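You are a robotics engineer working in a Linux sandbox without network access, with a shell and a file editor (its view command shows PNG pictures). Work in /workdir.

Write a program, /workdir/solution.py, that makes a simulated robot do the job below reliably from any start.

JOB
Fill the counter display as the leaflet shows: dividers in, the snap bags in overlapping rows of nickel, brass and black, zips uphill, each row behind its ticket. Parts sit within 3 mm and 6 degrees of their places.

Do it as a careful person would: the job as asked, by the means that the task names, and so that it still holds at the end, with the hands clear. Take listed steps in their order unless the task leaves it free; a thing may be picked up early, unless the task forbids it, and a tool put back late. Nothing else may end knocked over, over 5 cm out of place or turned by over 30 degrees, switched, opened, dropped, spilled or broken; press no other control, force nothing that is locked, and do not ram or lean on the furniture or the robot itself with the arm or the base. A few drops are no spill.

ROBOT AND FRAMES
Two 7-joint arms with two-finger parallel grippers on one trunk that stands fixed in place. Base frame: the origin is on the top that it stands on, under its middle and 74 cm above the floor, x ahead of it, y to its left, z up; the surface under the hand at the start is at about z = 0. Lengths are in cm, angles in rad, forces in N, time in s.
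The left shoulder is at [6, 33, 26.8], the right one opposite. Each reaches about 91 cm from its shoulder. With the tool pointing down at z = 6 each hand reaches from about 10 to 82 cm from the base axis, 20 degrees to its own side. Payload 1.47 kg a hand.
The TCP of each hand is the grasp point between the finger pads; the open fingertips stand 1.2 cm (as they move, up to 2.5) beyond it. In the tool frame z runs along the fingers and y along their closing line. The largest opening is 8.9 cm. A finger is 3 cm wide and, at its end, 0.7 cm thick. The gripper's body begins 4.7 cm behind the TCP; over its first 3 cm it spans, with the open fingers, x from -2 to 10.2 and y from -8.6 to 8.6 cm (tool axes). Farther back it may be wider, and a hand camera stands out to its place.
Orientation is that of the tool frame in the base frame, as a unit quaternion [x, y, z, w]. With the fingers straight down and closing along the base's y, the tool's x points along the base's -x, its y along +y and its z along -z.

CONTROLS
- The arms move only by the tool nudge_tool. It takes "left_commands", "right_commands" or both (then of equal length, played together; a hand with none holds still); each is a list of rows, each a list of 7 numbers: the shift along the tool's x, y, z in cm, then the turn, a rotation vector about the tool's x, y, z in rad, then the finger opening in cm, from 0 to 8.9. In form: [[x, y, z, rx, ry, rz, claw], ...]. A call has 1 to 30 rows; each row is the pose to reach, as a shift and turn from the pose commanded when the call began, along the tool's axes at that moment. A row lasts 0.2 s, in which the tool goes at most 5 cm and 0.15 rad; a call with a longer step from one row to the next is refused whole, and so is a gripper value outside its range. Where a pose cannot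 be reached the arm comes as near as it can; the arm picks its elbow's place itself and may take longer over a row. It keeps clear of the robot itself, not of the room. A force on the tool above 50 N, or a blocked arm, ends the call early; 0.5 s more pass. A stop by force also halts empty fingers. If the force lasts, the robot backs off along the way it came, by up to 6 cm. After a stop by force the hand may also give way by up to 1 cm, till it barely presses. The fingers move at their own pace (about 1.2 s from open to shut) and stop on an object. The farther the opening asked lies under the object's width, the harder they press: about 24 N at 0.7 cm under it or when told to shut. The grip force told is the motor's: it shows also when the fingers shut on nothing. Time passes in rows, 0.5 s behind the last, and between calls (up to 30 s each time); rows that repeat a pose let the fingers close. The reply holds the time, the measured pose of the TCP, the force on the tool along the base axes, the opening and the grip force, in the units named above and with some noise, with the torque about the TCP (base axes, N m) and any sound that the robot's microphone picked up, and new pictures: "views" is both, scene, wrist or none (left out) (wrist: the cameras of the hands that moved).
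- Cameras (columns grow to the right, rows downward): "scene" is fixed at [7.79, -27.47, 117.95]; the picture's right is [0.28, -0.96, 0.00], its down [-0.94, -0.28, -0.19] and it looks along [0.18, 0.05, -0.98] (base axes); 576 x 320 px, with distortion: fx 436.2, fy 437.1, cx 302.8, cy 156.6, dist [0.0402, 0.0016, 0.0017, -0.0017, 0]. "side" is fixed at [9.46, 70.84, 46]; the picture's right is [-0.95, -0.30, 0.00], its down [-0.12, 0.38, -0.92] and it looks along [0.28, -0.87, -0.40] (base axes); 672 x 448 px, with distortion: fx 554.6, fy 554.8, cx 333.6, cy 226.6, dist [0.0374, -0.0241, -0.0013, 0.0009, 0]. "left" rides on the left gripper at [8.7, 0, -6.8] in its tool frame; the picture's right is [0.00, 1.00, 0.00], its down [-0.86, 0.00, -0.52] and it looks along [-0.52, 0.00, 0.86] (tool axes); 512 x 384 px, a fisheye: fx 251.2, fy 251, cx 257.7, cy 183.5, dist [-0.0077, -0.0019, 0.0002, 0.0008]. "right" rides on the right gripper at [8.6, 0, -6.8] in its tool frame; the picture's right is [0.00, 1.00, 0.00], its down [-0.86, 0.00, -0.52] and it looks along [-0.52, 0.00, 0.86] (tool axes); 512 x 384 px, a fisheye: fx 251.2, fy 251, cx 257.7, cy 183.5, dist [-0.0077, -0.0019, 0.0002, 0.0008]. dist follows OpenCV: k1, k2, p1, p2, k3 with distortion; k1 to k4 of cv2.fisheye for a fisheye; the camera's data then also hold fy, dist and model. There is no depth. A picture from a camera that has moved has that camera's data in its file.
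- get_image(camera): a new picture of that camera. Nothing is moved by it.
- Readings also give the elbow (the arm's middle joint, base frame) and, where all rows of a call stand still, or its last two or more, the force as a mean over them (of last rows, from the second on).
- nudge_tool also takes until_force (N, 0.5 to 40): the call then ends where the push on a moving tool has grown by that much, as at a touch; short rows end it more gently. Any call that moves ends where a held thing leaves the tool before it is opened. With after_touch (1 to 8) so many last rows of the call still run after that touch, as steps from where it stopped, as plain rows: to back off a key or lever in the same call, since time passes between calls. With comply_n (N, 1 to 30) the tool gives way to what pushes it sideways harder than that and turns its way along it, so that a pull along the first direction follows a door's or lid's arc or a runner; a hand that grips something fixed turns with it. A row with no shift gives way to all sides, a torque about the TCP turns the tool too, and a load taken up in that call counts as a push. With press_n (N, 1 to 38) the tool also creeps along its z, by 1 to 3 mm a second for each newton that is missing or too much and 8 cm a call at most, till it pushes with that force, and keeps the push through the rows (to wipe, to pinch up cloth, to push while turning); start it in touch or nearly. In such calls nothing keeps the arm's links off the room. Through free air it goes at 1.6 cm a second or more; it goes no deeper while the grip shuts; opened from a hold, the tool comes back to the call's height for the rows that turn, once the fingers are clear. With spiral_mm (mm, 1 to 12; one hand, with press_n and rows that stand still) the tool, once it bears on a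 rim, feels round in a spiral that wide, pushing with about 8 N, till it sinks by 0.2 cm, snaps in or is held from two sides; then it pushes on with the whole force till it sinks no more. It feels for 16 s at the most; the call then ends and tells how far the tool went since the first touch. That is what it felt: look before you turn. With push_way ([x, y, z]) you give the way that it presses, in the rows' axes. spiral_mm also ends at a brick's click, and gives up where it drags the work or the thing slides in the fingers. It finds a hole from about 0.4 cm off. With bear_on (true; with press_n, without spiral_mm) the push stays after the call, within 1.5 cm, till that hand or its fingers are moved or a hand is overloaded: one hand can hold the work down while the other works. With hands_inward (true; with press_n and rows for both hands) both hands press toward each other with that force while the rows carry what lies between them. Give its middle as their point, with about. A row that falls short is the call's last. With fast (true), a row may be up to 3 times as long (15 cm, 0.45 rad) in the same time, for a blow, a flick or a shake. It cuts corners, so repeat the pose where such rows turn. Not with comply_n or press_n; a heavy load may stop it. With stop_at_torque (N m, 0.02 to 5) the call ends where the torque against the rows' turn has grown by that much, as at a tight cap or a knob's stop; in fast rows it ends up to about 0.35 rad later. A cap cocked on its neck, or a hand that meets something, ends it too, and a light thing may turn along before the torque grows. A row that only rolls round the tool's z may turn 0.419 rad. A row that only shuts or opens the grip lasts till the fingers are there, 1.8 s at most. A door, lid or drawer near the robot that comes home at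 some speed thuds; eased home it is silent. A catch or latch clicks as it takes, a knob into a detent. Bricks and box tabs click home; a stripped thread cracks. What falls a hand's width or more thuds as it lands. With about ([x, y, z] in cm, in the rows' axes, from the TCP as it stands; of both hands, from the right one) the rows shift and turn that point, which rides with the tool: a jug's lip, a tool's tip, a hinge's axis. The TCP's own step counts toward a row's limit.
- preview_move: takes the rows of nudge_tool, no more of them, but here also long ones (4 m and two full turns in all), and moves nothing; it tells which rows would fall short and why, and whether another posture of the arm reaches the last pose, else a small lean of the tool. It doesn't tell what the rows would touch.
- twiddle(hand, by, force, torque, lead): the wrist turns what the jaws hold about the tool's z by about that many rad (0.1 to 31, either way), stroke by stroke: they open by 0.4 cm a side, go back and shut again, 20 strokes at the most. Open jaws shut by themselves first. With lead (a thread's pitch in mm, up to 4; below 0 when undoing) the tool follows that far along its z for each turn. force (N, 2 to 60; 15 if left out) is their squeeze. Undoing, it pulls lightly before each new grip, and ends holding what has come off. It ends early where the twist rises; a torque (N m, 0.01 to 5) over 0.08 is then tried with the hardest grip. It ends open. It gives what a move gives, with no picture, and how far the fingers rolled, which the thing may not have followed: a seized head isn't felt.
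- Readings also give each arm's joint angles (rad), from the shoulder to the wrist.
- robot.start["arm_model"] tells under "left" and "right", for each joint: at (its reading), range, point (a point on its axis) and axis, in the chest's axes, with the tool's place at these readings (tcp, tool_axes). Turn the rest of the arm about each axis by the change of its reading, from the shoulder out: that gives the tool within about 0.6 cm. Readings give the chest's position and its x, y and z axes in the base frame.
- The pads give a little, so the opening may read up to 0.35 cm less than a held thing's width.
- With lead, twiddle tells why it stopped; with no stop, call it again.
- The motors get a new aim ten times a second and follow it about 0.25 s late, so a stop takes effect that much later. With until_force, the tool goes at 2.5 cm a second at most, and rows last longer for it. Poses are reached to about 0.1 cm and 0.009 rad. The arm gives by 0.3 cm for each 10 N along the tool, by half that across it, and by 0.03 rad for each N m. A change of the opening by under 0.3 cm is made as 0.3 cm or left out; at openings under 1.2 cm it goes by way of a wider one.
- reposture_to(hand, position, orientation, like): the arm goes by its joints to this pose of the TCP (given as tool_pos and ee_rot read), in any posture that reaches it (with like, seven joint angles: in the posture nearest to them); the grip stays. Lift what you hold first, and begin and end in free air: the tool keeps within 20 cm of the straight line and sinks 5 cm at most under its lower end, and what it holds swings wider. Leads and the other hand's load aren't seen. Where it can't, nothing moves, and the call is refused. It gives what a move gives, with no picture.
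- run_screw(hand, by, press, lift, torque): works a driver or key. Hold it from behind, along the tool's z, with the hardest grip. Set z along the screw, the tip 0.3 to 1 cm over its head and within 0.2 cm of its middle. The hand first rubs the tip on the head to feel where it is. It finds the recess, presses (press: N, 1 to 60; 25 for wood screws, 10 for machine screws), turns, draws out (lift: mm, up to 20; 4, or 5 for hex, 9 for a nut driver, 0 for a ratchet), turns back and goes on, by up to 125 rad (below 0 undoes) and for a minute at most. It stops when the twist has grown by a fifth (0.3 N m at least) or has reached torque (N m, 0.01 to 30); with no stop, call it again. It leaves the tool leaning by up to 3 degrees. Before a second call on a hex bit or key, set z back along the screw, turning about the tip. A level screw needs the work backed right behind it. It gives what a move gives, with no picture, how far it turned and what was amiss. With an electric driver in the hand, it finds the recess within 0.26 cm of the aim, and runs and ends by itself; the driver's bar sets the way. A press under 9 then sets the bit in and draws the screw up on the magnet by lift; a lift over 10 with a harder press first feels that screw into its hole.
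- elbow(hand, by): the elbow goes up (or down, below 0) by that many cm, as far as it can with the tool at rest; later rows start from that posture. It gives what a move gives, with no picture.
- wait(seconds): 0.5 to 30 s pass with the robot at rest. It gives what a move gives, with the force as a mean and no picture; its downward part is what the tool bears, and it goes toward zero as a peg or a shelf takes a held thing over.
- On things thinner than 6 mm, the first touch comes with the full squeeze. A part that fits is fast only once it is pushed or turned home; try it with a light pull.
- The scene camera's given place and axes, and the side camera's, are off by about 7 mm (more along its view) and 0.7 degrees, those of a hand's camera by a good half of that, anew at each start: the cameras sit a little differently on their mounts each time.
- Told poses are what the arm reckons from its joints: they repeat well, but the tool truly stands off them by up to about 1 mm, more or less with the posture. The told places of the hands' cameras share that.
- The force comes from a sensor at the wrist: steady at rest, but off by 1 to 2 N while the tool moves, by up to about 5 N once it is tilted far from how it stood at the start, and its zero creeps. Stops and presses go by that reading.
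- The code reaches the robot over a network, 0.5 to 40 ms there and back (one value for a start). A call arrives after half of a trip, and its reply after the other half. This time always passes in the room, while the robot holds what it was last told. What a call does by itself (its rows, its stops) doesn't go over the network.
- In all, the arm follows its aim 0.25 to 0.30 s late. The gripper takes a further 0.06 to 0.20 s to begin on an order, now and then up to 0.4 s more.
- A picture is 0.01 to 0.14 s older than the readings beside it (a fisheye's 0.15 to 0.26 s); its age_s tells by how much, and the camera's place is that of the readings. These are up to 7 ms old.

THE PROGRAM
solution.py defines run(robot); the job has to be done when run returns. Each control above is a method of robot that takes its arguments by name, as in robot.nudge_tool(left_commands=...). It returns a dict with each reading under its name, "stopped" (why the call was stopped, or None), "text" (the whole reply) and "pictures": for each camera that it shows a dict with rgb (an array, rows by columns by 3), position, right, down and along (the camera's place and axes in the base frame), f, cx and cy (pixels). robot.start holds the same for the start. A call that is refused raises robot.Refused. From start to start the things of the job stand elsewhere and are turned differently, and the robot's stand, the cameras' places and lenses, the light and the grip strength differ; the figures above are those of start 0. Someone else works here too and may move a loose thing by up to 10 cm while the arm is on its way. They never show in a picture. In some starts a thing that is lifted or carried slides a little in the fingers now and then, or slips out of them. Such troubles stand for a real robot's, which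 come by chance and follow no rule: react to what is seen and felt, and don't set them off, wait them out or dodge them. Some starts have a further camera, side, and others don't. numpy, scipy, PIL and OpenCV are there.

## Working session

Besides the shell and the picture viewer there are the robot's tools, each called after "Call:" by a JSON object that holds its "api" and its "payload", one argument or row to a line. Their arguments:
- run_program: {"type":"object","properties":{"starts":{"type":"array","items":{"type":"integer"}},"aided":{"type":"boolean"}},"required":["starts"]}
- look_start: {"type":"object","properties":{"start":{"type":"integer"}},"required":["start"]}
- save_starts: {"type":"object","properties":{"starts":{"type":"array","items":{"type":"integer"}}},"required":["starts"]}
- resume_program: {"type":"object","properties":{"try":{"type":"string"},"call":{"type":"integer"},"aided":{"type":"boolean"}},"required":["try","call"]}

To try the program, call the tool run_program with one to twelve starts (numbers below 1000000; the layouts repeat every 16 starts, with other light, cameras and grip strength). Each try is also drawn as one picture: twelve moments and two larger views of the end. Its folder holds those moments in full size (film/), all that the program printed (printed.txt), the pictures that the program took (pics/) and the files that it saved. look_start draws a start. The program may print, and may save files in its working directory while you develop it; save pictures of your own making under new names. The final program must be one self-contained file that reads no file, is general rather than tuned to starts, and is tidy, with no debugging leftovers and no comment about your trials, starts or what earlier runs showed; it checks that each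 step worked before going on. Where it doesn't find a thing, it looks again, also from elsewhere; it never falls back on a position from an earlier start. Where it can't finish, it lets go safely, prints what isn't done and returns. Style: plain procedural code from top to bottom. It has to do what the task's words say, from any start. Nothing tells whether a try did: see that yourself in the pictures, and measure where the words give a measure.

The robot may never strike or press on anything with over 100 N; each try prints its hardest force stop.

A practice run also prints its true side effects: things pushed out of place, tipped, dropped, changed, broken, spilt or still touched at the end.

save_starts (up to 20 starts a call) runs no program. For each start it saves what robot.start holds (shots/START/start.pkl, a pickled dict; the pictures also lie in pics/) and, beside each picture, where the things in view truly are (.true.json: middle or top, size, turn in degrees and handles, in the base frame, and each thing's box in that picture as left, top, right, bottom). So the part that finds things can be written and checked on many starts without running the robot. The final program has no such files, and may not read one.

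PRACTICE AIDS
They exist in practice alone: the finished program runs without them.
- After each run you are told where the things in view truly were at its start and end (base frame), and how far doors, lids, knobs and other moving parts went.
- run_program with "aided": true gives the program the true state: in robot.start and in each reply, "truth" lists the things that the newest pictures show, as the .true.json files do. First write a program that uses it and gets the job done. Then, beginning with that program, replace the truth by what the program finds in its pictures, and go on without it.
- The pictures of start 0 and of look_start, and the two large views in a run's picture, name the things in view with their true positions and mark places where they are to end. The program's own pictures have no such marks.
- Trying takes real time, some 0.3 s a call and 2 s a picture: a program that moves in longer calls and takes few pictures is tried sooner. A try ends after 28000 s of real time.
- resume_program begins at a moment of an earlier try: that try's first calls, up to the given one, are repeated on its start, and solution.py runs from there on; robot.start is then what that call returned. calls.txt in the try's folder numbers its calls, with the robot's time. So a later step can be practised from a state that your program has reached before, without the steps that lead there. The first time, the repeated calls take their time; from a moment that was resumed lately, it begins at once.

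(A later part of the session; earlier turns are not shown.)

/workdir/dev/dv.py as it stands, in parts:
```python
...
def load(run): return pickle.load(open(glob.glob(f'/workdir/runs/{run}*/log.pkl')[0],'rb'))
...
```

Call:
{"api": "run_program", "payload": {
  "starts": [194,196,197,198,199,200,201,202,203,204,205,206]
}}

```text
start 194: the program ran to its end; ended at 715 s after 522 calls; force stops 0; side effects: none; picture: runs/046_start194/film.png
truly, at the start (base frame, cm): counter display middle [35.9, -18.2, 2.3], turned -172.0 degrees; nickel snap bag middle [14.7, -9.3, 0.9], turned -113.0 degrees; nickel snap bag middle [47.1, 6.9, 0.9], turned -98.0 degrees; nickel snap bag middle [19.9, -57.7, 0.9], turned -78.0 degrees; brass snap bag middle [17.5, 16.5, 0.9], turned -103.0 degrees; brass snap bag middle [34.3, -0.7, 0.9], turned -91.0 degrees; brass snap bag middle [21.2, -36.8, 0.9], turned -84.0 degrees; black snap bag middle [18.6, 4.6, 0.9], turned -75.0 degrees; black snap bag middle [37.9, 16.5, 0.9], turned -123.0 degrees; black snap bag middle [22.2, -46.1, 0.9], turned -125.0 degrees; row divider middle [46.1, -48.2, 2.7], turned 31.0 degrees; row divider middle [49.2, -46.4, 2.7], turned 31.0 degrees; nickel ticket middle [33.9, -53.0, 2.2], turned -86.0 degrees; brass ticket middle [33.0, -37.4, 2.2], turned -86.0 degrees; black ticket middle [33.4, -45.2, 2.2], turned -86.0 degrees; white snap cap middle [27.8, -72.6, 0.9], turned -90.0 degrees
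truly, at the end (base frame, cm): counter display middle [35.5, -18.5, 2.3], turned -171.0 degrees; nickel snap bag middle [42.8, -12.2, 3.2], turned -171.0 degrees; nickel snap bag middle [44.6, -23.7, 3.2], turned -171.0 degrees; nickel snap bag middle [43.7, -18.0, 3.2], turned -171.0 degrees; brass snap bag middle [35.6, -19.3, 3.2], turned -171.0 degrees; brass snap bag middle [36.5, -25.0, 3.2], turned -171.0 degrees; brass snap bag middle [34.7, -13.6, 3.2], turned -171.0 degrees; black snap bag middle [27.5, -20.6, 3.2], turned -171.0 degrees; black snap bag middle [28.4, -26.3, 3.2], turned -171.0 degrees; black snap bag middle [26.6, -14.8, 3.2], turned -171.0 degrees; row divider middle [39.6, -18.7, 2.9], turned 9.0 degrees; row divider middle [31.6, -20.0, 2.9], turned 9.0 degrees; nickel ticket middle [41.9, -6.9, 2.4], turned -171.0 degrees; brass ticket middle [33.8, -8.1, 2.4], turned -171.0 degrees; black ticket middle [25.7, -9.5, 2.4], turned -171.0 degrees; cloth fence middle [14.5, 83.0, 0.5], turned -90.0 degrees

start 196: the program ran to its end; ended at 830 s after 664 calls; force stops 0; side effects: none; picture: runs/046_start196/film.png
truly, at the start (base frame, cm): counter display middle [27.5, -19.5, 2.3], turned 180.0 degrees; nickel snap bag middle [20.0, -1.9, 0.9], turned -87.0 degrees; nickel snap bag middle [37.9, 9.6, 0.9], turned -96.0 degrees; nickel snap bag middle [20.9, -57.5, 0.9], turned -82.0 degrees; brass snap bag middle [20.7, 20.1, 0.9], turned -74.0 degrees; brass snap bag middle [37.8, -2.3, 0.9], turned -75.0 degrees; brass snap bag middle [21.0, -37.5, 0.9], turned -63.0 degrees; black snap bag middle [13.1, 6.0, 0.9], turned -97.0 degrees; black snap bag middle [44.6, 19.2, 0.9], turned -77.0 degrees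; black snap bag middle [17.5, -46.4, 0.9], turned -91.0 degrees; row divider middle [41.0, -46.3, 2.7], turned 11.0 degrees; row divider middle [44.6, -45.7, 2.7], turned 11.0 degrees; nickel ticket middle [32.6, -54.9, 2.2], turned -91.0 degrees; brass ticket middle [32.8, -39.3, 2.2], turned -91.0 degrees; black ticket middle [32.7, -47.1, 2.2], turned -91.0 degrees; counter display leaflet middle [61.8, -17.5, 13.3], turned -85.0 degrees
truly, at the end (base frame, cm): counter display middle [27.5, -19.5, 2.3], turned 180.0 degrees; nickel snap bag middle [35.8, -20.2, 3.2], turned 180.0 degrees; nickel snap bag middle [35.8, -26.1, 3.2], turned 180.0 degrees; nickel snap bag middle [35.8, -14.4, 3.2], turned 180.0 degrees; brass snap bag middle [27.6, -14.4, 3.2], turned 180.0 degrees; brass snap bag middle [27.5, -20.2, 3.2], turned 180.0 degrees; brass snap bag middle [27.5, -26.0, 3.2], turned 180.0 degrees; black snap bag middle [19.3, -20.1, 3.2], turned 180.0 degrees; black snap bag middle [19.4, -14.4, 3.2], turned 180.0 degrees; black snap bag middle [19.4, -26.0, 3.2], turned 180.0 degrees; row divider middle [23.4, -20.4, 2.9], turned 180.0 degrees; row divider middle [31.6, -20.4, 2.9], turned 0.0 degrees; nickel ticket middle [35.8, -9.0, 2.4], turned 180.0 degrees; brass ticket middle [27.6, -9.0, 2.4], turned 179.0 degrees; black ticket middle [19.4, -8.9, 2.4], turned 180.0 degrees; white snap cap middle [27.8, -72.6, 0.9], turned -90.0 degrees

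start 197: the program ran to its end; ended at 741 s after 560 calls; force stops 0; side effects: none; picture: runs/046_start197/film.png
truly, at the start (base frame, cm): counter display middle [33.0, -19.9, 2.3], turned -89.0 degrees; nickel snap bag middle [16.9, -6.1, 0.9], turned 177.0 degrees; nickel snap bag middle [37.6, 9.1, 0.9], turned -104.0 degrees; nickel snap bag middle [17.0, -60.4, 0.9], turned 118.0 degrees; brass snap bag middle [10.6, 12.6, 0.9], turned -116.0 degrees; brass snap bag middle [36.9, -2.5, 0.9], turned -81.0 degrees; brass snap bag middle [20.4, -40.4, 0.9], turned -96.0 degrees; black snap bag middle [25.3, 11.5, 0.9], turned -88.0 degrees; black snap bag middle [24.8, 19.2, 0.9], turned -88.0 degrees; black snap bag middle [18.1, -50.8, 0.9], turned -73.0 degrees; row divider middle [40.1, -45.4, 2.7], turned 2.0 degrees; row divider middle [43.7, -45.3, 2.7], turned 2.0 degrees; nickel ticket middle [32.5, -57.6, 2.2], turned -93.0 degrees; brass ticket middle [33.2, -42.1, 2.2], turned -93.0 degrees; black ticket middle [32.8, -49.8, 2.2], turned -93.0 degrees; counter display leaflet middle [60.7, -26.7, 13.3], turned -83.0 degrees
truly, at the end (base frame, cm): counter display middle [33.0, -19.9, 2.3], turned -89.0 degrees; nickel snap bag middle [33.7, -11.7, 3.2], turned -89.0 degrees; nickel snap bag middle [39.4, -11.5, 3.2], turned -89.0 degrees; nickel snap bag middle [27.8, -11.6, 3.2], turned -89.0 degrees; brass snap bag middle [33.7, -19.8, 3.2], turned -89.0 degrees; brass snap bag middle [39.5, -19.8, 3.2], turned -89.0 degrees; brass snap bag middle [27.9, -20.0, 3.2], turned -89.0 degrees; black snap bag middle [33.8, -28.2, 3.2], turned -89.0 degrees; black snap bag middle [39.6, -28.1, 3.2], turned -89.0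 degrees; black snap bag middle [28.0, -28.2, 3.2], turned -89.0 degrees; row divider middle [34.0, -24.0, 2.9], turned 91.0 degrees; row divider middle [33.9, -15.8, 2.9], turned 91.0 degrees; nickel ticket middle [22.4, -11.8, 2.4], turned -89.0 degrees; brass ticket middle [22.5, -20.0, 2.4], turned -89.0 degrees; black ticket middle [22.6, -28.3, 2.4], turned -89.0 degrees; cloth fence middle [14.5, 83.0, 0.5], turned -90.0 degrees

start 198: the program ran to its end; ended at 764 s after 542 calls; force stops 0; side effects: none; picture: runs/046_start198/film.png
truly, at the start (base frame, cm): counter display middle [32.9, -18.0, 2.3], turned -89.0 degrees; nickel snap bag middle [12.1, -11.5, 0.9], turned -72.0 degrees; nickel snap bag middle [48.7, 1.6, 0.9], turned -103.0 degrees; nickel snap bag middle [16.7, -58.6, 0.9], turned -109.0 degrees; brass snap bag middle [12.7, 14.5, 0.9], turned 160.0 degrees; brass snap bag middle [36.4, 4.3, 0.9], turned -95.0 degrees; brass snap bag middle [17.5, -37.6, 0.9], turned 161.0 degrees; black snap bag middle [13.3, 3.2, 0.9], turned -85.0 degrees; black snap bag middle [28.0, 19.9, 0.9], turned -95.0 degrees; black snap bag middle [17.0, -48.2, 0.9], turned -105.0 degrees; row divider middle [42.6, -48.2, 2.7], turned -12.0 degrees; row divider middle [46.1, -48.9, 2.7], turned -12.0 degrees; nickel ticket middle [32.4, -56.8, 2.2], turned -90.0 degrees; brass ticket middle [32.5, -41.2, 2.2], turned -90.0 degrees; black ticket middle [32.4, -49.0, 2.2], turned -90.0 degrees; counter display leaflet middle [63.5, -25.5, 13.3], turned -91.0 degrees
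truly, at the end (base frame, cm): counter display middle [32.9, -18.0, 2.3], turned -89.0 degrees; nickel snap bag middle [27.8, -9.8, 3.2], turned -89.0 degrees; nickel snap bag middle [39.4, -9.6, 3.2], turned -89.0 degrees; nickel snap bag middle [33.6, -9.8, 3.2], turned -89.0 degrees; brass snap bag middle [33.7, -18.0, 3.2], turned -89.0 degrees; brass snap bag middle [39.5, -17.9, 3.2], turned -89.0 degrees; brass snap bag middle [27.9, -18.0, 3.2], turned -89.0 degrees; black snap bag middle [39.5, -26.1, 3.2], turned -89.0 degrees; black snap bag middle [27.9, -26.3, 3.2], turned -89.0 degrees; black snap bag middle [33.7, -26.3, 3.2], turned -89.0 degrees; row divider middle [33.9, -22.1, 2.9], turned 90.0 degrees; row divider middle [33.8, -13.9, 2.9], turned 90.0 degrees; nickel ticket middle [22.3, -9.9, 2.4], turned -90.0 degrees; brass ticket middle [22.4, -18.2, 2.4], turned -90.0 degrees; black ticket middle [22.5, -26.3, 2.4], turned -90.0 degrees; cloth fence middle [14.5, 83.0, 0.5], turned -90.0 degrees

start 199: the program ran to its end; ended at 849 s after 620 calls; force stops 0; side effects: none; picture: runs/046_start199/film.png
truly, at the start (base frame, cm): counter display middle [31.5, -18.4, 2.3], turned -83.0 degrees; nickel snap bag middle [20.8, 0.6, 0.9], turned -92.0 degrees; nickel snap bag middle [38.6, 7.9, 0.9], turned -91.0 degrees; nickel snap bag middle [12.9, -48.0, 0.9], turned -82.0 degrees; brass snap bag middle [13.8, 17.1, 0.9], turned -112.0 degrees; brass snap bag middle [31.6, 0.6, 0.9], turned -97.0 degrees; brass snap bag middle [19.6, -39.0, 0.9], turned 96.0 degrees; black snap bag middle [19.6, 7.8, 0.9], turned -91.0 degrees; black snap bag middle [35.1, 15.1, 0.9], turned -92.0 degrees; black snap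 bag middle [23.8, -50.0, 0.9], turned -87.0 degrees; row divider middle [39.0, -48.0, 2.7], turned 0.0 degrees; row divider middle [42.6, -48.0, 2.7], turned 0.0 degrees; nickel ticket middle [33.5, -55.8, 2.2], turned -90.0 degrees; brass ticket middle [33.5, -40.2, 2.2], turned -90.0 degrees; black ticket middle [33.5, -48.0, 2.2], turned -90.0 degrees; white snap cap middle [27.8, -72.6, 0.9], turned -90.0 degrees
truly, at the end (base frame, cm): counter display middle [31.5, -18.4, 2.3], turned -83.0 degrees; nickel snap bag middle [31.3, -10.1, 3.2], turned -83.0 degrees; nickel snap bag middle [37.1, -9.5, 3.2], turned -83.0 degrees; nickel snap bag middle [25.5, -10.8, 3.2], turned -83.0 degrees; brass snap bag middle [26.5, -18.9, 3.2], turned -83.0 degrees; brass snap bag middle [38.0, -17.6, 3.2], turned -83.0 degrees; brass snap bag middle [32.2, -18.3, 3.2], turned -83.0 degrees; black snap bag middle [33.2, -26.5, 3.2], turned -83.0 degrees; black snap bag middle [38.9, -25.8, 3.2], turned -83.0 degrees; black snap bag middle [27.4, -27.1, 3.2], turned -83.0 degrees; row divider middle [32.0, -14.2, 2.9], turned 96.0 degrees; row divider middle [32.8, -22.4, 2.9], turned 96.0 degrees; nickel ticket middle [20.1, -11.4, 2.4], turned -83.0 degrees; brass ticket middle [21.1, -19.6, 2.4], turned -83.0 degrees; black ticket middle [22.0, -27.7, 2.4], turned -83.0 degrees; white snap cap middle [27.8, -72.6, 0.9], turned -90.0 degrees

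start 200: the program ran to its end; ended at 1504 s after 1057 calls; force stops 0; side effects: none; picture: runs/046_start200/film.png
truly, at the start (base frame, cm): counter display middle [36.7, -20.9, 2.3], turned -91.0 degrees; nickel snap bag middle [18.3, -1.3, 0.9], turned -85.0 degrees; nickel snap bag middle [40.8, 8.6, 0.9], turned -74.0 degrees; nickel snap bag middle [18.6, -57.1, 0.9], turned -85.0 degrees; brass snap bag middle [14.1, 18.1, 0.9], turned -65.0 degrees; brass snap bag middle [37.5, -2.7, 0.9], turned -85.0 degrees; brass snap bag middle [17.8, -30.7, 0.9], turned -91.0 degrees; black snap bag middle [25.5, 10.3, 0.9], turned -96.0 degrees; black snap bag middle [43.3, 19.3, 0.9], turned -114.0 degrees; black snap bag middle [24.4, -48.3, 0.9], turned -117.0 degrees; row divider middle [43.3, -49.6, 2.7], turned -23.0 degrees; row divider middle [46.7, -51.0, 2.7], turned -23.0 degrees; nickel ticket middle [33.5, -55.8, 2.2], turned -90.0 degrees; brass ticket middle [33.5, -40.2, 2.2], turned -90.0 degrees; black ticket middle [33.5, -48.0, 2.2], turned -90.0 degrees; counter display leaflet middle [66.8, -24.2, 13.3], turned -92.0 degrees
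truly, at the end (base frame, cm): counter display middle [36.8, -20.9, 2.3], turned -91.0 degrees; nickel snap bag middle [37.7, -12.7, 3.2], turned -91.0 degrees; nickel snap bag middle [43.5, -12.7, 3.2], turned -91.0 degrees; nickel snap bag middle [31.9, -12.6, 3.2], turned -91.0 degrees; brass snap bag middle [37.5, -20.9, 3.2], turned -91.0 degrees; brass snap bag middle [43.3, -21.0, 3.2], turned -91.0 degrees; brass snap bag middle [31.7, -20.9, 3.2], turned -91.0 degrees; black snap bag middle [37.4, -29.2, 3.2], turned -91.0 degrees; black snap bag middle [43.2, -29.3, 3.2], turned -91.0 degrees; black snap bag middle [31.6, -29.0, 3.2], turned -91.0 degrees; row divider middle [37.8, -16.8, 2.9], turned 89.0 degrees; row divider middle [37.6, -25.0, 2.9], turned 89.0 degrees; nickel ticket middle [33.6, -55.8, 2.2], turned -90.0 degrees; brass ticket middle [9.1, 3.2, 0.1], turned 124.0 degrees; black ticket middle [33.5, -48.0, 2.2], turned -90.0 degrees; cloth fence middle [14.5, 83.0, 0.5], turned -90.0 degrees
Not finished: no brass ticket can be found and brought to its place
Not in place: brass ticket, black ticket, nickel ticket

start 201: the program ran to its end; ended at 627 s after 459 calls; force stops 0; side effects: none; picture: runs/046_start201/film.png
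truly, at the start (base frame, cm): counter display middle [33.8, -19.4, 2.3], turned -88.0 degrees; nickel snap bag middle [11.8, -4.8, 0.9], turned -49.0 degrees; nickel snap bag middle [49.4, 8.8, 0.9], turned -73.0 degrees; nickel snap bag middle [20.6, -57.8, 0.9], turned -113.0 degrees; brass snap bag middle [15.1, 17.6, 0.9], turned -49.0 degrees; brass snap bag middle [35.6, 4.7, 0.9], turned -67.0 degrees; brass snap bag middle [23.1, -39.5, 0.9], turned -99.0 degrees; black snap bag middle [19.9, 5.5, 0.9], turned -103.0 degrees; black snap bag middle [43.0, 18.4, 0.9], turned -89.0 degrees; black snap bag middle [17.5, -48.1, 0.9], turned -101.0 degrees; row divider middle [40.9, -45.8, 2.7], turned 4.0 degrees; row divider middle [44.5, -45.5, 2.7], turned 4.0 degrees; nickel ticket middle [34.0, -55.1, 2.2], turned -86.0 degrees; brass ticket middle [33.1, -39.6, 2.2], turned -86.0 degrees; black ticket middle [33.5, -47.3, 2.2], turned -86.0 degrees; counter display leaflet middle [60.5, -28.1, 13.3], turned -87.0 degrees
truly, at the end (base frame, cm): counter display middle [33.4, -19.6, 2.3], turned -85.0 degrees; nickel snap bag middle [33.5, -11.4, 3.2], turned -85.0 degrees; nickel snap bag middle [39.2, -11.0, 3.2], turned -85.0 degrees; nickel snap bag middle [27.7, -11.7, 3.2], turned -85.0 degrees; brass snap bag middle [28.3, -19.9, 3.2], turned -85.0 degrees; brass snap bag middle [39.9, -19.1, 3.2], turned -85.0 degrees; brass snap bag middle [34.1, -19.5, 3.2], turned -85.0 degrees; black snap bag middle [34.8, -27.8, 3.2], turned -85.0 degrees; black snap bag middle [40.5, -27.3, 3.2], turned -85.0 degrees; black snap bag middle [29.0, -28.1, 3.2], turned -85.0 degrees; row divider middle [34.6, -23.7, 2.9], turned 94.0 degrees; row divider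 middle [34.0, -15.4, 2.9], turned 94.0 degrees; nickel ticket middle [22.2, -12.3, 2.4], turned -85.0 degrees; brass ticket middle [22.9, -20.4, 2.4], turned -85.0 degrees; black ticket middle [23.6, -28.6, 2.4], turned -86.0 degrees; white snap cap middle [27.8, -72.6, 0.9], turned -90.0 degrees

start 202: the program ran to its end; ended at 593 s after 445 calls; force stops 0; side effects: none; picture: runs/046_start202/film.png
truly, at the start (base frame, cm): counter display middle [26.9, -20.4, 2.3], turned -96.0 degrees; nickel snap bag middle [22.5, -2.1, 0.9], turned 91.0 degrees; nickel snap bag middle [37.2, 8.6, 0.9], turned -94.0 degrees; nickel snap bag middle [21.1, -57.6, 0.9], turned -81.0 degrees; brass snap bag middle [22.9, 19.7, 0.9], turned -74.0 degrees; brass snap bag middle [33.7, -1.9, 0.9], turned -89.0 degrees; brass snap bag middle [19.4, -39.9, 0.9], turned -73.0 degrees; black snap bag middle [14.2, 7.4, 0.9], turned 121.0 degrees; black snap bag middle [48.8, 14.6, 0.9], turned -83.0 degrees; black snap bag middle [20.4, -50.1, 0.9], turned 89.0 degrees; row divider middle [41.3, -48.4, 2.7], turned -7.0 degrees; row divider middle [44.8, -48.8, 2.7], turned -7.0 degrees; nickel ticket middle [32.8, -55.4, 2.2], turned -94.0 degrees; brass ticket middle [33.9, -39.9, 2.2], turned -94.0 degrees; black ticket middle [33.4, -47.7, 2.2], turned -94.0 degrees; counter display leaflet middle [64.1, -21.8, 13.3], turned -94.0 degrees
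truly, at the end (base frame, cm): counter display middle [26.9, -20.4, 2.3], turned -96.0 degrees; nickel snap bag middle [28.6, -12.3, 3.2], turned -96.0 degrees; nickel snap bag middle [34.4, -12.9, 3.2], turned -96.0 degrees; nickel snap bag middle [22.8, -11.6, 3.2], turned -96.0 degrees; brass snap bag middle [33.4, -21.1, 3.2], turned -96.0 degrees; brass snap bag middle [27.7, -20.4, 3.2], turned -96.0 degrees; brass snap bag middle [21.9, -19.8, 3.2], turned -96.0 degrees; black snap bag middle [21.0, -28.1, 3.2], turned -96.0 degrees; black snap bag middle [32.5, -29.3, 3.2], turned -96.0 degrees; black snap bag middle [26.8, -28.6, 3.2], turned -96.0 degrees; row divider middle [28.3, -16.5, 2.9], turned 84.0 degrees; row divider middle [27.3, -24.6, 2.9], turned 84.0 degrees; nickel ticket middle [17.4, -11.0, 2.4], turned -96.0 degrees; brass ticket middle [16.5, -19.3, 2.4], turned -96.0 degrees; black ticket middle [15.6, -27.4, 2.4], turned -96.0 degrees; cloth fence middle [14.5, 83.0, 0.5], turned -90.0 degrees

start 203: the program ran to its end; ended at 669 s after 523 calls; force stops 0; side effects: none; picture: runs/046_start203/film.png
truly, at the start (base frame, cm): counter display middle [27.3, -20.2, 2.3], turned -84.0 degrees; nickel snap bag middle [13.3, -1.1, 0.9], turned -80.0 degrees; nickel snap bag middle [37.7, 7.2, 0.9], turned -93.0 degrees; nickel snap bag middle [16.1, -58.6, 0.9], turned -84.0 degrees; brass snap bag middle [18.3, 18.3, 0.9], turned 33.0 degrees; brass snap bag middle [30.3, -0.9, 0.9], turned -78.0 degrees; brass snap bag middle [23.8, -39.4, 0.9], turned -100.0 degrees; black snap bag middle [22.5, 7.1, 0.9], turned -90.0 degrees; black snap bag middle [42.9, 18.4, 0.9], turned -57.0 degrees; black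 snap bag middle [13.6, -48.2, 0.9], turned -70.0 degrees; row divider middle [47.1, -49.2, 2.7], turned -7.0 degrees; row divider middle [50.7, -49.7, 2.7], turned -7.0 degrees; nickel ticket middle [38.5, -55.6, 2.2], turned -77.0 degrees; brass ticket middle [35.0, -40.4, 2.2], turned -77.0 degrees; black ticket middle [36.8, -48.0, 2.2], turned -77.0 degrees; counter display leaflet middle [61.2, -15.0, 13.3], turned -87.0 degrees
truly, at the end (base frame, cm): counter display middle [27.4, -20.2, 2.3], turned -85.0 degrees; nickel snap bag middle [27.3, -11.8, 3.2], turned -85.0 degrees; nickel snap bag middle [33.1, -11.3, 3.2], turned -85.0 degrees; nickel snap bag middle [21.6, -12.5, 3.2], turned -85.0 degrees; brass snap bag middle [28.1, -20.1, 3.2], turned -85.0 degrees; brass snap bag middle [33.9, -19.6, 3.2], turned -85.0 degrees; brass snap bag middle [22.3, -20.6, 3.2], turned -85.0 degrees; black snap bag middle [28.9, -28.2, 3.2], turned -85.0 degrees; black snap bag middle [34.7, -27.7, 3.2], turned -85.0 degrees; black snap bag middle [23.1, -28.8, 3.2], turned -85.0 degrees; row divider middle [27.9, -16.0, 2.9], turned 95.0 degrees; row divider middle [28.7, -24.2, 2.9], turned 95.0 degrees; nickel ticket middle [16.1, -13.0, 2.4], turned -85.0 degrees; brass ticket middle [16.9, -21.2, 2.4], turned -84.0 degrees; black ticket middle [17.7, -29.3, 2.4], turned -84.0 degrees; white snap cap middle [27.8, -72.6, 0.9], turned -90.0 degrees

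start 204: the program ran to its end; ended at 633 s after 474 calls; force stops 0; side effects: none; picture: runs/046_start204/film.png
truly, at the start (base frame, cm): counter display middle [39.0, -17.7, 2.3], turned 87.0 degrees; nickel snap bag middle [14.9, -10.9, 0.9], turned -65.0 degrees; nickel snap bag middle [35.8, 7.8, 0.9], turned -96.0 degrees; nickel snap bag middle [16.4, -59.0, 0.9], turned -111.0 degrees; brass snap bag middle [22.8, 18.9, 0.9], turned -68.0 degrees; brass snap bag middle [31.9, -0.1, 0.9], turned -84.0 degrees; brass snap bag middle [19.0, -31.6, 0.9], turned 68.0 degrees; black snap bag middle [17.5, 4.2, 0.9], turned -73.0 degrees; black snap bag middle [41.5, 16.9, 0.9], turned -64.0 degrees; black snap bag middle [23.6, -44.9, 0.9], turned -97.0 degrees; row divider middle [41.6, -49.3, 2.7], turned -6.0 degrees; row divider middle [45.2, -49.7, 2.7], turned -6.0 degrees; nickel ticket middle [33.5, -55.8, 2.2], turned -90.0 degrees; brass ticket middle [33.5, -40.2, 2.2], turned -90.0 degrees; black ticket middle [33.5, -48.0, 2.2], turned -90.0 degrees; counter display leaflet middle [64.8, -20.3, 13.3], turned -83.0 degrees
truly, at the end (base frame, cm): counter display middle [39.0, -17.7, 2.3], turned 87.0 degrees; nickel snap bag middle [43.6, -26.1, 3.2], turned 87.0 degrees; nickel snap bag middle [32.0, -25.6, 3.2], turned 87.0 degrees; nickel snap bag middle [37.8, -25.8, 3.2], turned 87.0 degrees; brass snap bag middle [32.4, -17.4, 3.2], turned 87.0 degrees; brass snap bag middle [38.2, -17.6, 3.2], turned 87.0 degrees; brass snap bag middle [44.0, -18.0, 3.2], turned 87.0 degrees; black snap bag middle [38.6, -9.4, 3.2], turned 87.0 degrees; black snap bag middle [32.8, -9.2, 3.2], turned 87.0 degrees;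 black snap bag middle [44.4, -9.6, 3.2], turned 87.0 degrees; row divider middle [37.9, -21.7, 2.9], turned 87.0 degrees; row divider middle [38.3, -13.5, 2.9], turned 87.0 degrees; nickel ticket middle [49.1, -26.4, 2.4], turned 87.0 degrees; brass ticket middle [49.4, -18.2, 2.4], turned 87.0 degrees; black ticket middle [49.8, -10.0, 2.4], turned 87.0 degrees; cloth fence middle [14.5, 83.0, 0.5], turned -90.0 degrees

start 205: the program ran to its end; ended at 606 s after 430 calls; force stops 0; side effects: none; picture: runs/046_start205/film.png
truly, at the start (base frame, cm): counter display middle [26.7, -21.3, 2.3], turned -95.0 degrees; nickel snap bag middle [22.8, -1.0, 0.9], turned -108.0 degrees; nickel snap bag middle [44.9, 9.7, 0.9], turned -84.0 degrees; nickel snap bag middle [13.3, -57.6, 0.9], turned -110.0 degrees; brass snap bag middle [23.8, 17.5, 0.9], turned -121.0 degrees; brass snap bag middle [34.4, 2.2, 0.9], turned 173.0 degrees; brass snap bag middle [20.5, -39.5, 0.9], turned -82.0 degrees; black snap bag middle [11.0, 5.5, 0.9], turned -76.0 degrees; black snap bag middle [40.2, 17.8, 0.9], turned -90.0 degrees; black snap bag middle [20.2, -47.6, 0.9], turned -86.0 degrees; row divider middle [40.7, -49.1, 2.7], turned -5.0 degrees; row divider middle [44.3, -49.4, 2.7], turned -5.0 degrees; nickel ticket middle [33.5, -55.8, 2.2], turned -90.0 degrees; brass ticket middle [33.5, -40.2, 2.2], turned -90.0 degrees; black ticket middle [33.5, -48.0, 2.2], turned -90.0 degrees; counter display leaflet middle [62.9, -26.7, 13.3], turned -97.0 degrees
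truly, at the end (base frame, cm): counter display middle [26.4, -21.7, 2.3], turned -93.0 degrees; nickel snap bag middle [27.6, -13.5, 3.2], turned -93.0 degrees; nickel snap bag middle [33.4, -13.8, 3.2], turned -93.0 degrees; nickel snap bag middle [21.8, -13.1, 3.2], turned -93.0 degrees; brass snap bag middle [27.2, -21.6, 3.2], turned -93.0 degrees; brass snap bag middle [33.0, -22.1, 3.2], turned -93.0 degrees; brass snap bag middle [21.4, -21.3, 3.2], turned -93.0 degrees; black snap bag middle [20.9, -29.5, 3.2], turned -93.0 degrees; black snap bag middle [32.5, -30.2, 3.2], turned -93.0 degrees; black snap bag middle [26.7, -29.8, 3.2], turned -93.0 degrees; row divider middle [27.1, -25.8, 2.9], turned 87.0 degrees; row divider middle [27.6, -17.6, 2.9], turned 87.0 degrees; nickel ticket middle [16.4, -12.8, 2.4], turned -93.0 degrees; brass ticket middle [15.9, -21.0, 2.4], turned -93.0 degrees; black ticket middle [15.5, -29.2, 2.4], turned -93.0 degrees; cloth fence middle [14.5, 83.0, 0.5], turned -90.0 degrees

start 206: the program ran to its end; ended at 787 s after 567 calls; force stops 0; side effects: none; picture: runs/046_start206/film.png
truly, at the start (base frame, cm): counter display middle [29.9, -20.6, 2.3], turned -86.0 degrees; nickel snap bag middle [25.5, -0.7, 0.9], turned -37.0 degrees; nickel snap bag middle [36.8, 7.9, 0.9], turned -82.0 degrees; nickel snap bag middle [24.1, -58.1, 0.9], turned -108.0 degrees; brass snap bag middle [12.2, 5.5, 0.9], turned -70.0 degrees; brass snap bag middle [36.9, -2.2, 0.9], turned -81.0 degrees; brass snap bag middle [24.4, -40.1, 0.9], turned -84.0 degrees; black snap bag middle [24.8, 11.8, 0.9], turned -90.0 degrees; black snap bag middle [45.0, 19.4, 0.9], turned -87.0 degrees; black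 snap bag middle [22.7, -49.0, 0.9], turned -99.0 degrees; row divider middle [41.4, -50.1, 2.7], turned -2.0 degrees; row divider middle [45.0, -50.2, 2.7], turned -2.0 degrees; nickel ticket middle [33.6, -55.6, 2.2], turned -95.0 degrees; brass ticket middle [34.9, -40.1, 2.2], turned -95.0 degrees; black ticket middle [34.3, -47.9, 2.2], turned -95.0 degrees; counter display leaflet middle [62.9, -18.2, 13.3], turned -80.0 degrees
truly, at the end (base frame, cm): counter display middle [29.8, -20.6, 2.3], turned -86.0 degrees; nickel snap bag middle [29.9, -12.4, 3.2], turned -86.0 degrees; nickel snap bag middle [35.7, -12.0, 3.2], turned -86.0 degrees; nickel snap bag middle [24.1, -12.9, 3.2], turned -86.0 degrees; brass snap bag middle [30.6, -20.6, 3.2], turned -86.0 degrees; brass snap bag middle [36.3, -20.2, 3.2], turned -86.0 degrees; brass snap bag middle [24.8, -21.0, 3.2], turned -86.0 degrees; black snap bag middle [31.2, -28.8, 3.2], turned -86.0 degrees; black snap bag middle [37.0, -28.3, 3.2], turned -86.0 degrees; black snap bag middle [25.4, -29.3, 3.2], turned -86.0 degrees; row divider middle [31.0, -24.7, 2.9], turned 94.0 degrees; row divider middle [30.4, -16.5, 2.9], turned 94.0 degrees; nickel ticket middle [18.7, -13.2, 2.4], turned -86.0 degrees; brass ticket middle [19.3, -21.4, 2.4], turned -86.0 degrees; black ticket middle [20.0, -29.6, 2.4], turned -86.0 degrees; white snap cap middle [27.8, -72.6, 0.9], turned -90.0 degrees
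```

```bash
cd /workdir; cat > dev/chk.py <<'E'
import sys,numpy as np
from scipy.optimize import least_squares
# line: start | display x y yaw | 9 bags (nickel, brass, black) x y | 2 dividers | 3 tickets
for l in sys.stdin:
    if not l.strip(): continue
    v=[float(x) for x in l.replace('|',' ').replace(',',' ').split()]; s=int(v[0]); D=np.array(v[1:4]); P=np.array(v[4:]).reshape(-1,2)
    def loc(d):
        a=np.radians(d[2]); R=np.array([[np.cos(a),-np.sin(a)],[np.sin(a),np.cos(a)]]); return (P-d[:2])@R
    L=loc(D); T=[]
    for i,p in enumerate(L):
        if i<9: T.append([(-8.25,0,8.25)[i//3],min((6.55,.75,-5.05),key=lambda y:abs(y-p[1]))])
        elif i<11: T.append([4.136*np.sign(p[0]),.9])
        else: T.append([(-8.25,0,8.25)[i-11],-10.6])
    T=np.array(T); assert len({tuple(t) for t in T})==14
    # the display's pose is only told to 0.1 cm / 1 degree: refine within that rounding from the slotted parts
    d=least_squares(lambda d:(loc(d)-T)[9:].ravel(),D,bounds=(D-[.05,.05,.5],D+[.05,.05,.5])).x
    e=np.linalg.norm(loc(d)-T,axis=1); print(s,'bags %.2f dividers %.2f tickets %.2f'%(e[:9].max(),e[9:11].max(),e[11:].max()),'worst',(loc(d)-T)[e.argmax()].round(2),e.argmax())
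E
python dev/chk.py <<'E'
194 35.5 -18.5 -171|42.8 -12.2 44.6 -23.7 43.7 -18.0 35.6 -19.3 36.5 -25.0 34.7 -13.6 27.5 -20.6 28.4 -26.3 26.6 -14.8|39.6 -18.7 31.6 -20.0|41.9 -6.9 33.8 -8.1 25.7 -9.5
196 27.5 -19.5 180|35.8 -20.2 35.8 -26.1 35.8 -14.4 27.6 -14.4 27.5 -20.2 27.5 -26.0 19.3 -20.1 19.4 -14.4 19.4 -26.0|23.4 -20.4 31.6 -20.4|35.8 -9.0 27.6 -9.0 19.4 -8.9
197 33.0 -19.9 -89|33.7 -11.7 39.4 -11.5 27.8 -11.6 33.7 -19.8 39.5 -19.8 27.9 -20.0 33.8 -28.2 39.6 -28.1 28.0 -28.2|34.0 -24.0 33.9 -15.8|22.4 -11.8 22.5 -20.0 22.6 -28.3
198 32.9 -18.0 -89|27.8 -9.8 39.4 -9.6 33.6 -9.8 33.7 -18.0 39.5 -17.9 27.9 -18.0 39.5 -26.1 27.9 -26.3 33.7 -26.3|33.9 -22.1 33.8 -13.9|22.3 -9.9 22.4 -18.2 22.5 -26.3
199 31.5 -18.4 -83|31.3 -10.1 37.1 -9.5 25.5 -10.8 26.5 -18.9 38.0 -17.6 32.2 -18.3 33.2 -26.5 38.9 -25.8 27.4 -27.1|32.0 -14.2 32.8 -22.4|20.1 -11.4 21.1 -19.6 22.0 -27.7
201 33.4 -19.6 -85|33.5 -11.4 39.2 -11.0 27.7 -11.7 28.3 -19.9 39.9 -19.1 34.1 -19.5 34.8 -27.8 40.5 -27.3 29.0 -28.1|34.6 -23.7 34.0 -15.4|22.2 -12.3 22.9 -20.4 23.6 -28.6
202 26.9 -20.4 -96|28.6 -12.3 34.4 -12.9 22.8 -11.6 33.4 -21.1 27.7 -20.4 21.9 -19.8 21.0 -28.1 32.5 -29.3 26.8 -28.6|28.3 -16.5 27.3 -24.6|17.4 -11.0 16.5 -19.3 15.6 -27.4
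203 27.4 -20.2 -85|27.3 -11.8 33.1 -11.3 21.6 -12.5 28.1 -20.1 33.9 -19.6 22.3 -20.6 28.9 -28.2 34.7 -27.7 23.1 -28.8|27.9 -16.0 28.7 -24.2|16.1 -13.0 16.9 -21.2 17.7 -29.3
204 39.0 -17.7 87|43.6 -26.1 32.0 -25.6 37.8 -25.8 32.4 -17.4 38.2 -17.6 44.0 -18.0 38.6 -9.4 32.8 -9.2 44.4 -9.6|37.9 -21.7 38.3 -13.5|49.1 -26.4 49.4 -18.2 49.8 -10.0
205 26.4 -21.7 -93|27.6 -13.5 33.4 -13.8 21.8 -13.1 27.2 -21.6 33.0 -22.1 21.4 -21.3 20.9 -29.5 32.5 -30.2 26.7 -29.8|27.1 -25.8 27.6 -17.6|16.4 -12.8 15.9 -21.0 15.5 -29.2
206 29.8 -20.6 -86|29.9 -12.4 35.7 -12.0 24.1 -12.9 30.6 -20.6 36.3 -20.2 24.8 -21.0 31.2 -28.8 37.0 -28.3 25.4 -29.3|31.0 -24.7 30.4 -16.5|18.7 -13.2 19.3 -21.4 20.0 -29.6
E
ls runs/046_start200 runs/046_start200/pics | head -20; ls runs/046_start200/pics | wc -l; ls runs/046_start200/film
```

```text
194 bags 0.11 dividers 0.13 tickets 0.13 worst [0.05 0.12] 11
196 bags 0.18 dividers 0.08 tickets 0.06 worst [-0.17 -0.04] 8
197 bags 0.16 dividers 0.04 tickets 0.06 worst [-0.12 -0.1 ] 2
198 bags 0.13 dividers 0.04 tickets 0.10 worst [-0.08 -0.1 ] 6
199 bags 0.11 dividers 0.11 tickets 0.09 worst [-0.   -0.11] 10
201 bags 0.18 dividers 0.09 tickets 0.10 worst [ 0.14 -0.12] 1
202 bags 0.13 dividers 0.09 tickets 0.12 worst [-0.12  0.02] 8
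203 bags 0.13 dividers 0.05 tickets 0.10 worst [-0.11 -0.06] 6
204 bags 0.09 dividers 0.08 tickets 0.15 worst [-0.06  0.13] 13
205 bags 0.13 dividers 0.03 tickets 0.13 worst [-0.06  0.12] 13
206 bags 0.16 dividers 0.07 tickets 0.12 worst [ 0.11 -0.11] 2
runs/046_start200:
calls.txt
film
film.png
pics
printed.txt
solution.py

runs/046_start200/pics:
000_left.json
000_left.png
000_right.json
000_right.png
000_scene.json
000_scene.png
000_side.json
000_side.png
002_scene.json
002_scene.png
007_right.json
320
00_0s.png
01_52s.png
02_92s.png
03_144s.png
04_229s.png
05_357s.png
06_497s.png
07_687s.png
08_851s.png
09_1058s.png
10_1240s.png
11_1504s.png
```

View /workdir/runs/046_start200/film.png

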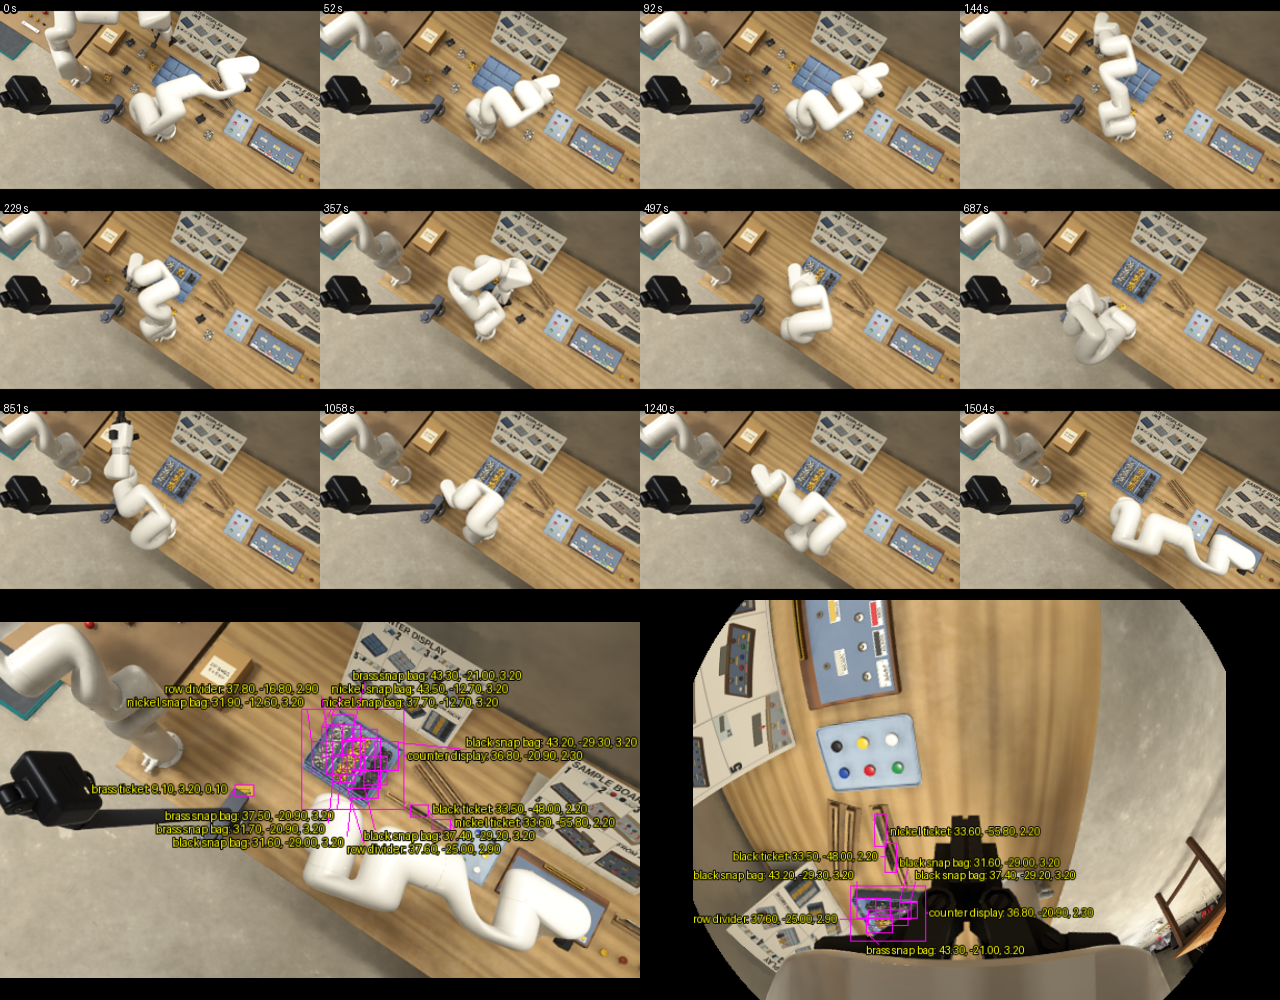

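```bash
cd /workdir/runs/046_start200; python - <<'E'
import json,glob,numpy as np
calls={int(l.split()[0]):l.split()[1] for l in open('calls.txt')}
for f in sorted(glob.glob('pics/*.json')):
    j=json.load(open(f)); n=int(f[5:].split('_')[0])
    if n>=330: print(f[5:-5],calls.get(n),np.round(j['position'],0).astype(int),end=' | ')
E
echo; cat pics/007_right.json | head -c 600
```

```text
1005_right None [10 -3 25] | 1008_right None [ 23 -17  25] | 1011_right None [ 28 -12  25] | 1014_right None [23  2 25] | 1024_right None [ 3 -1 25] | 1027_right None [ 16 -14  25] | 1030_right None [22 -9 25] | 1033_right None [16  5 25] | 1042_right None [10  0 25] | 1045_right None [ 24 -14  25] | 1048_right None [29 -9 25] | 1051_right None [24  5 25] | 1062_right None [ 4  2 25] | 1065_right None [ 17 -11  25] | 1068_right None [23 -6 25] | 1071_right None [17  8 25] | 1080_right None [-1  7 25] | 1084_right None [ 5 -6 25] | 1088_right None [18  7 25] | 1091_right None [13 13 25] | 1102_right None [ 6 10 25] | 1105_right None [19 -4 25] | 1108_right None [25  2 25] | 1111_right None [20 15 25] | 331_right 451.8 [ 26 -21  22] | 338_right 459.2 [ 26 -21  23] | 341_right 462.6 [ 24 -48  20] | 349_right 473.1 [ 17 -45  19] | 360_right 483.3 [ 21 -29  17] | 366_right 498.9 [ 21 -29  19] | 383_right 520.4 [ 46 -44  18] | 388_right 532.8 [ 33 -29  17] | 397_right 545.9 [25 -9 17] | 400_right 552.9 [25 -9 13] | 406_right 564.6 [ 25 -10  13] | 422_right 578.2 [ 17 -15  25] | 425_right 580.6 [ 30 -29  25] | 428_right 581.8 [ 36 -23  25] | 431_right 587.0 [ 30 -10  25] | 437_left 595.5 [ 40 -13  26] | 440_left 598.9 [ 29 -24  26] | 443_left 605.4 [ 33 -28  26] | 446_left 609.8 [ 44 -25  26] | 510_right 697.9 [ 14 -17  25] | 513_right 703.5 [ 27 -30  25] | 516_right 707.2 [ 33 -25  25] | 519_right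 712.1 [ 28 -11  25] | 525_right 723.0 [ 14 -17  25] | 528_right 728.8 [ 27 -30  25] | 532_right 735.3 [ 33 -25  25] | 535_right 739.3 [ 27 -11  25] | 565_right 792.9 [  7 -17  25] | 569_right 798.3 [ 20 -30  25] | 572_right 801.1 [ 26 -25  25] | 590_right 815.9 [ 12 -11  25] | 610_right 842.4 [ -7 -16  13] | 614_right 847.9 [ 23 -46  13] | 650_right 913.0 [ 31 -25  20] | 661_right 925.5 [ 18 -16  25] | 692_right 970.6 [  0 -16  20] | 696_right 979.8 [ 25 -44  13] | 701_right 987.4 [ 26 -23  25] | 705_right 993.5 [ 20 -13  25] | 742_right 1074.5 [  0 -16  20] | 746_right 1078.0 [ 25 -44  13] | 750_right 1090.8 [ 26 -23  25] | 754_right 1103.5 [ 20 -13  25] | 784_right 1166.3 [ -5 -14  13] | 788_right 1177.5 [ 25 -44  13] | 792_right 1184.9 [ 26 -23  25] | 796_right 1192.5 [ 20 -13  25] | 807_right 1221.6 [  9 -12  25] | 819_right 1240.1 [ 14 -26  25] | 823_right 1252.3 [ 28 -12  25] | 826_right 1260.4 [23 -7 25] | 835_right 1274.7 [  6 -14  25] | 853_right 1318.0 [ 12 -20  25] | 856_right 1321.5 [25 -6 25] | 859_right 1333.3 [20 -1 25] | 870_right 1355.6 [ 1 -6 25] | 873_right 1359.1 [  7 -15  25] | 876_right 1371.4 [21 -2 25] | 879_right 1382.4 [15  4 25] | 890_right 1398.4 [ 9 -4 25] | 893_right 1402.0 [ 22 -18  25] | 896_right 1413.3 [ 28 -13  25] | 899_right 1421.3 [22  1 25] | 910_right 1437.0 [ 2 -1 25] | 913_right 1439.6 [ 15 -15  25] | 916_right 1444.8 [ 21 -10  25] | 919_right 1454.9 [16  4 25] | 928_right 1468.1 [ 9 -4 25] | 931_right 1471.6 [ 22 -18  25] | 934_right 1484.2 [ 28 -12  25] | 938_right 1497.1 [23  1 25] | 948_right None [ 2 -1 25] | 951_right None [ 16 -15  25] | 954_right None [21 -9 25] | 957_right None [16  4 25] | 967_right None [ 9 -4 25] | 970_right None [ 23 -17  25] | 973_right None [ 28 -12  25] | 976_right None [23  2 25] | 986_right None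 [ 3 -1 25] | 989_right None [ 16 -15  25] | 992_right None [22 -9 25] | 996_right None [16  4 25] | 
{"position": [34.25, -21.3, 42.82], "right": [-1.0, 0.0009, 0.003], "down": [0.0012, 0.9959, 0.0914], "along": [-0.0029, 0.0914, -0.9959], "f": 251.2, "cx": 257.7, "cy": 183.5, "fy": 251.0, "dist": [-0.0077, -0.0019, 0.0002, 0.0008], "model": "fisheye", "age_s": 0.2}
```

```bash
cd /workdir/runs/046_start200; python - <<'E'
import cv2,numpy as np,glob
ims=[]
for n in (388,397,400,406,422,431,510,565,661):
    f=glob.glob('pics/%d_*.png'%n)[0]; im=cv2.imread(f); cv2.putText(im,str(n),(5,20),0,0.6,(0,255,255),2); ims.append(im)
cv2.imwrite('/workdir/v/a.png',np.vstack([np.hstack(ims[i:i+3]) for i in range(0,9,3)]))
E
sed -n '386,424p' calls.txt | tr '\n' ';'
```

```text
386 531.8 s reposture_to;387 532.8 s wait;388 532.8 s get_image;389 538.2 s reposture_to;390 539.2 s wait;391 539.2 s get_image;392 541.0 s reposture_to;393 542.0 s wait;394 542.0 s get_image;395 544.9 s reposture_to;396 545.9 s wait;397 545.9 s get_image;398 548.6 s reposture_to;399 551.1 s reposture_to;400 552.9 s nudge_tool;401 556.2 s reposture_to;402 557.4 s reposture_to;403 557.5 s preview_move;404 559.0 s nudge_tool;405 559.0 s preview_move;406 564.6 s reposture_to;407 564.6 s preview_move;408 567.5 s reposture_to;409 569.2 s reposture_to;410 569.2 s preview_move;411 571.2 s nudge_tool;412 571.2 s preview_move;413 573.1 s nudge_tool;414 573.1 s preview_move;415 574.2 s nudge_tool;416 574.2 s preview_move;417 575.4 s nudge_tool;418 575.4 s preview_move;419 576.8 s nudge_tool;420 576.8 s preview_move;421 578.2 s nudge_tool;422 578.2 s preview_move;423 579.4 s reposture_to;424 579.4 s preview_move;
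```

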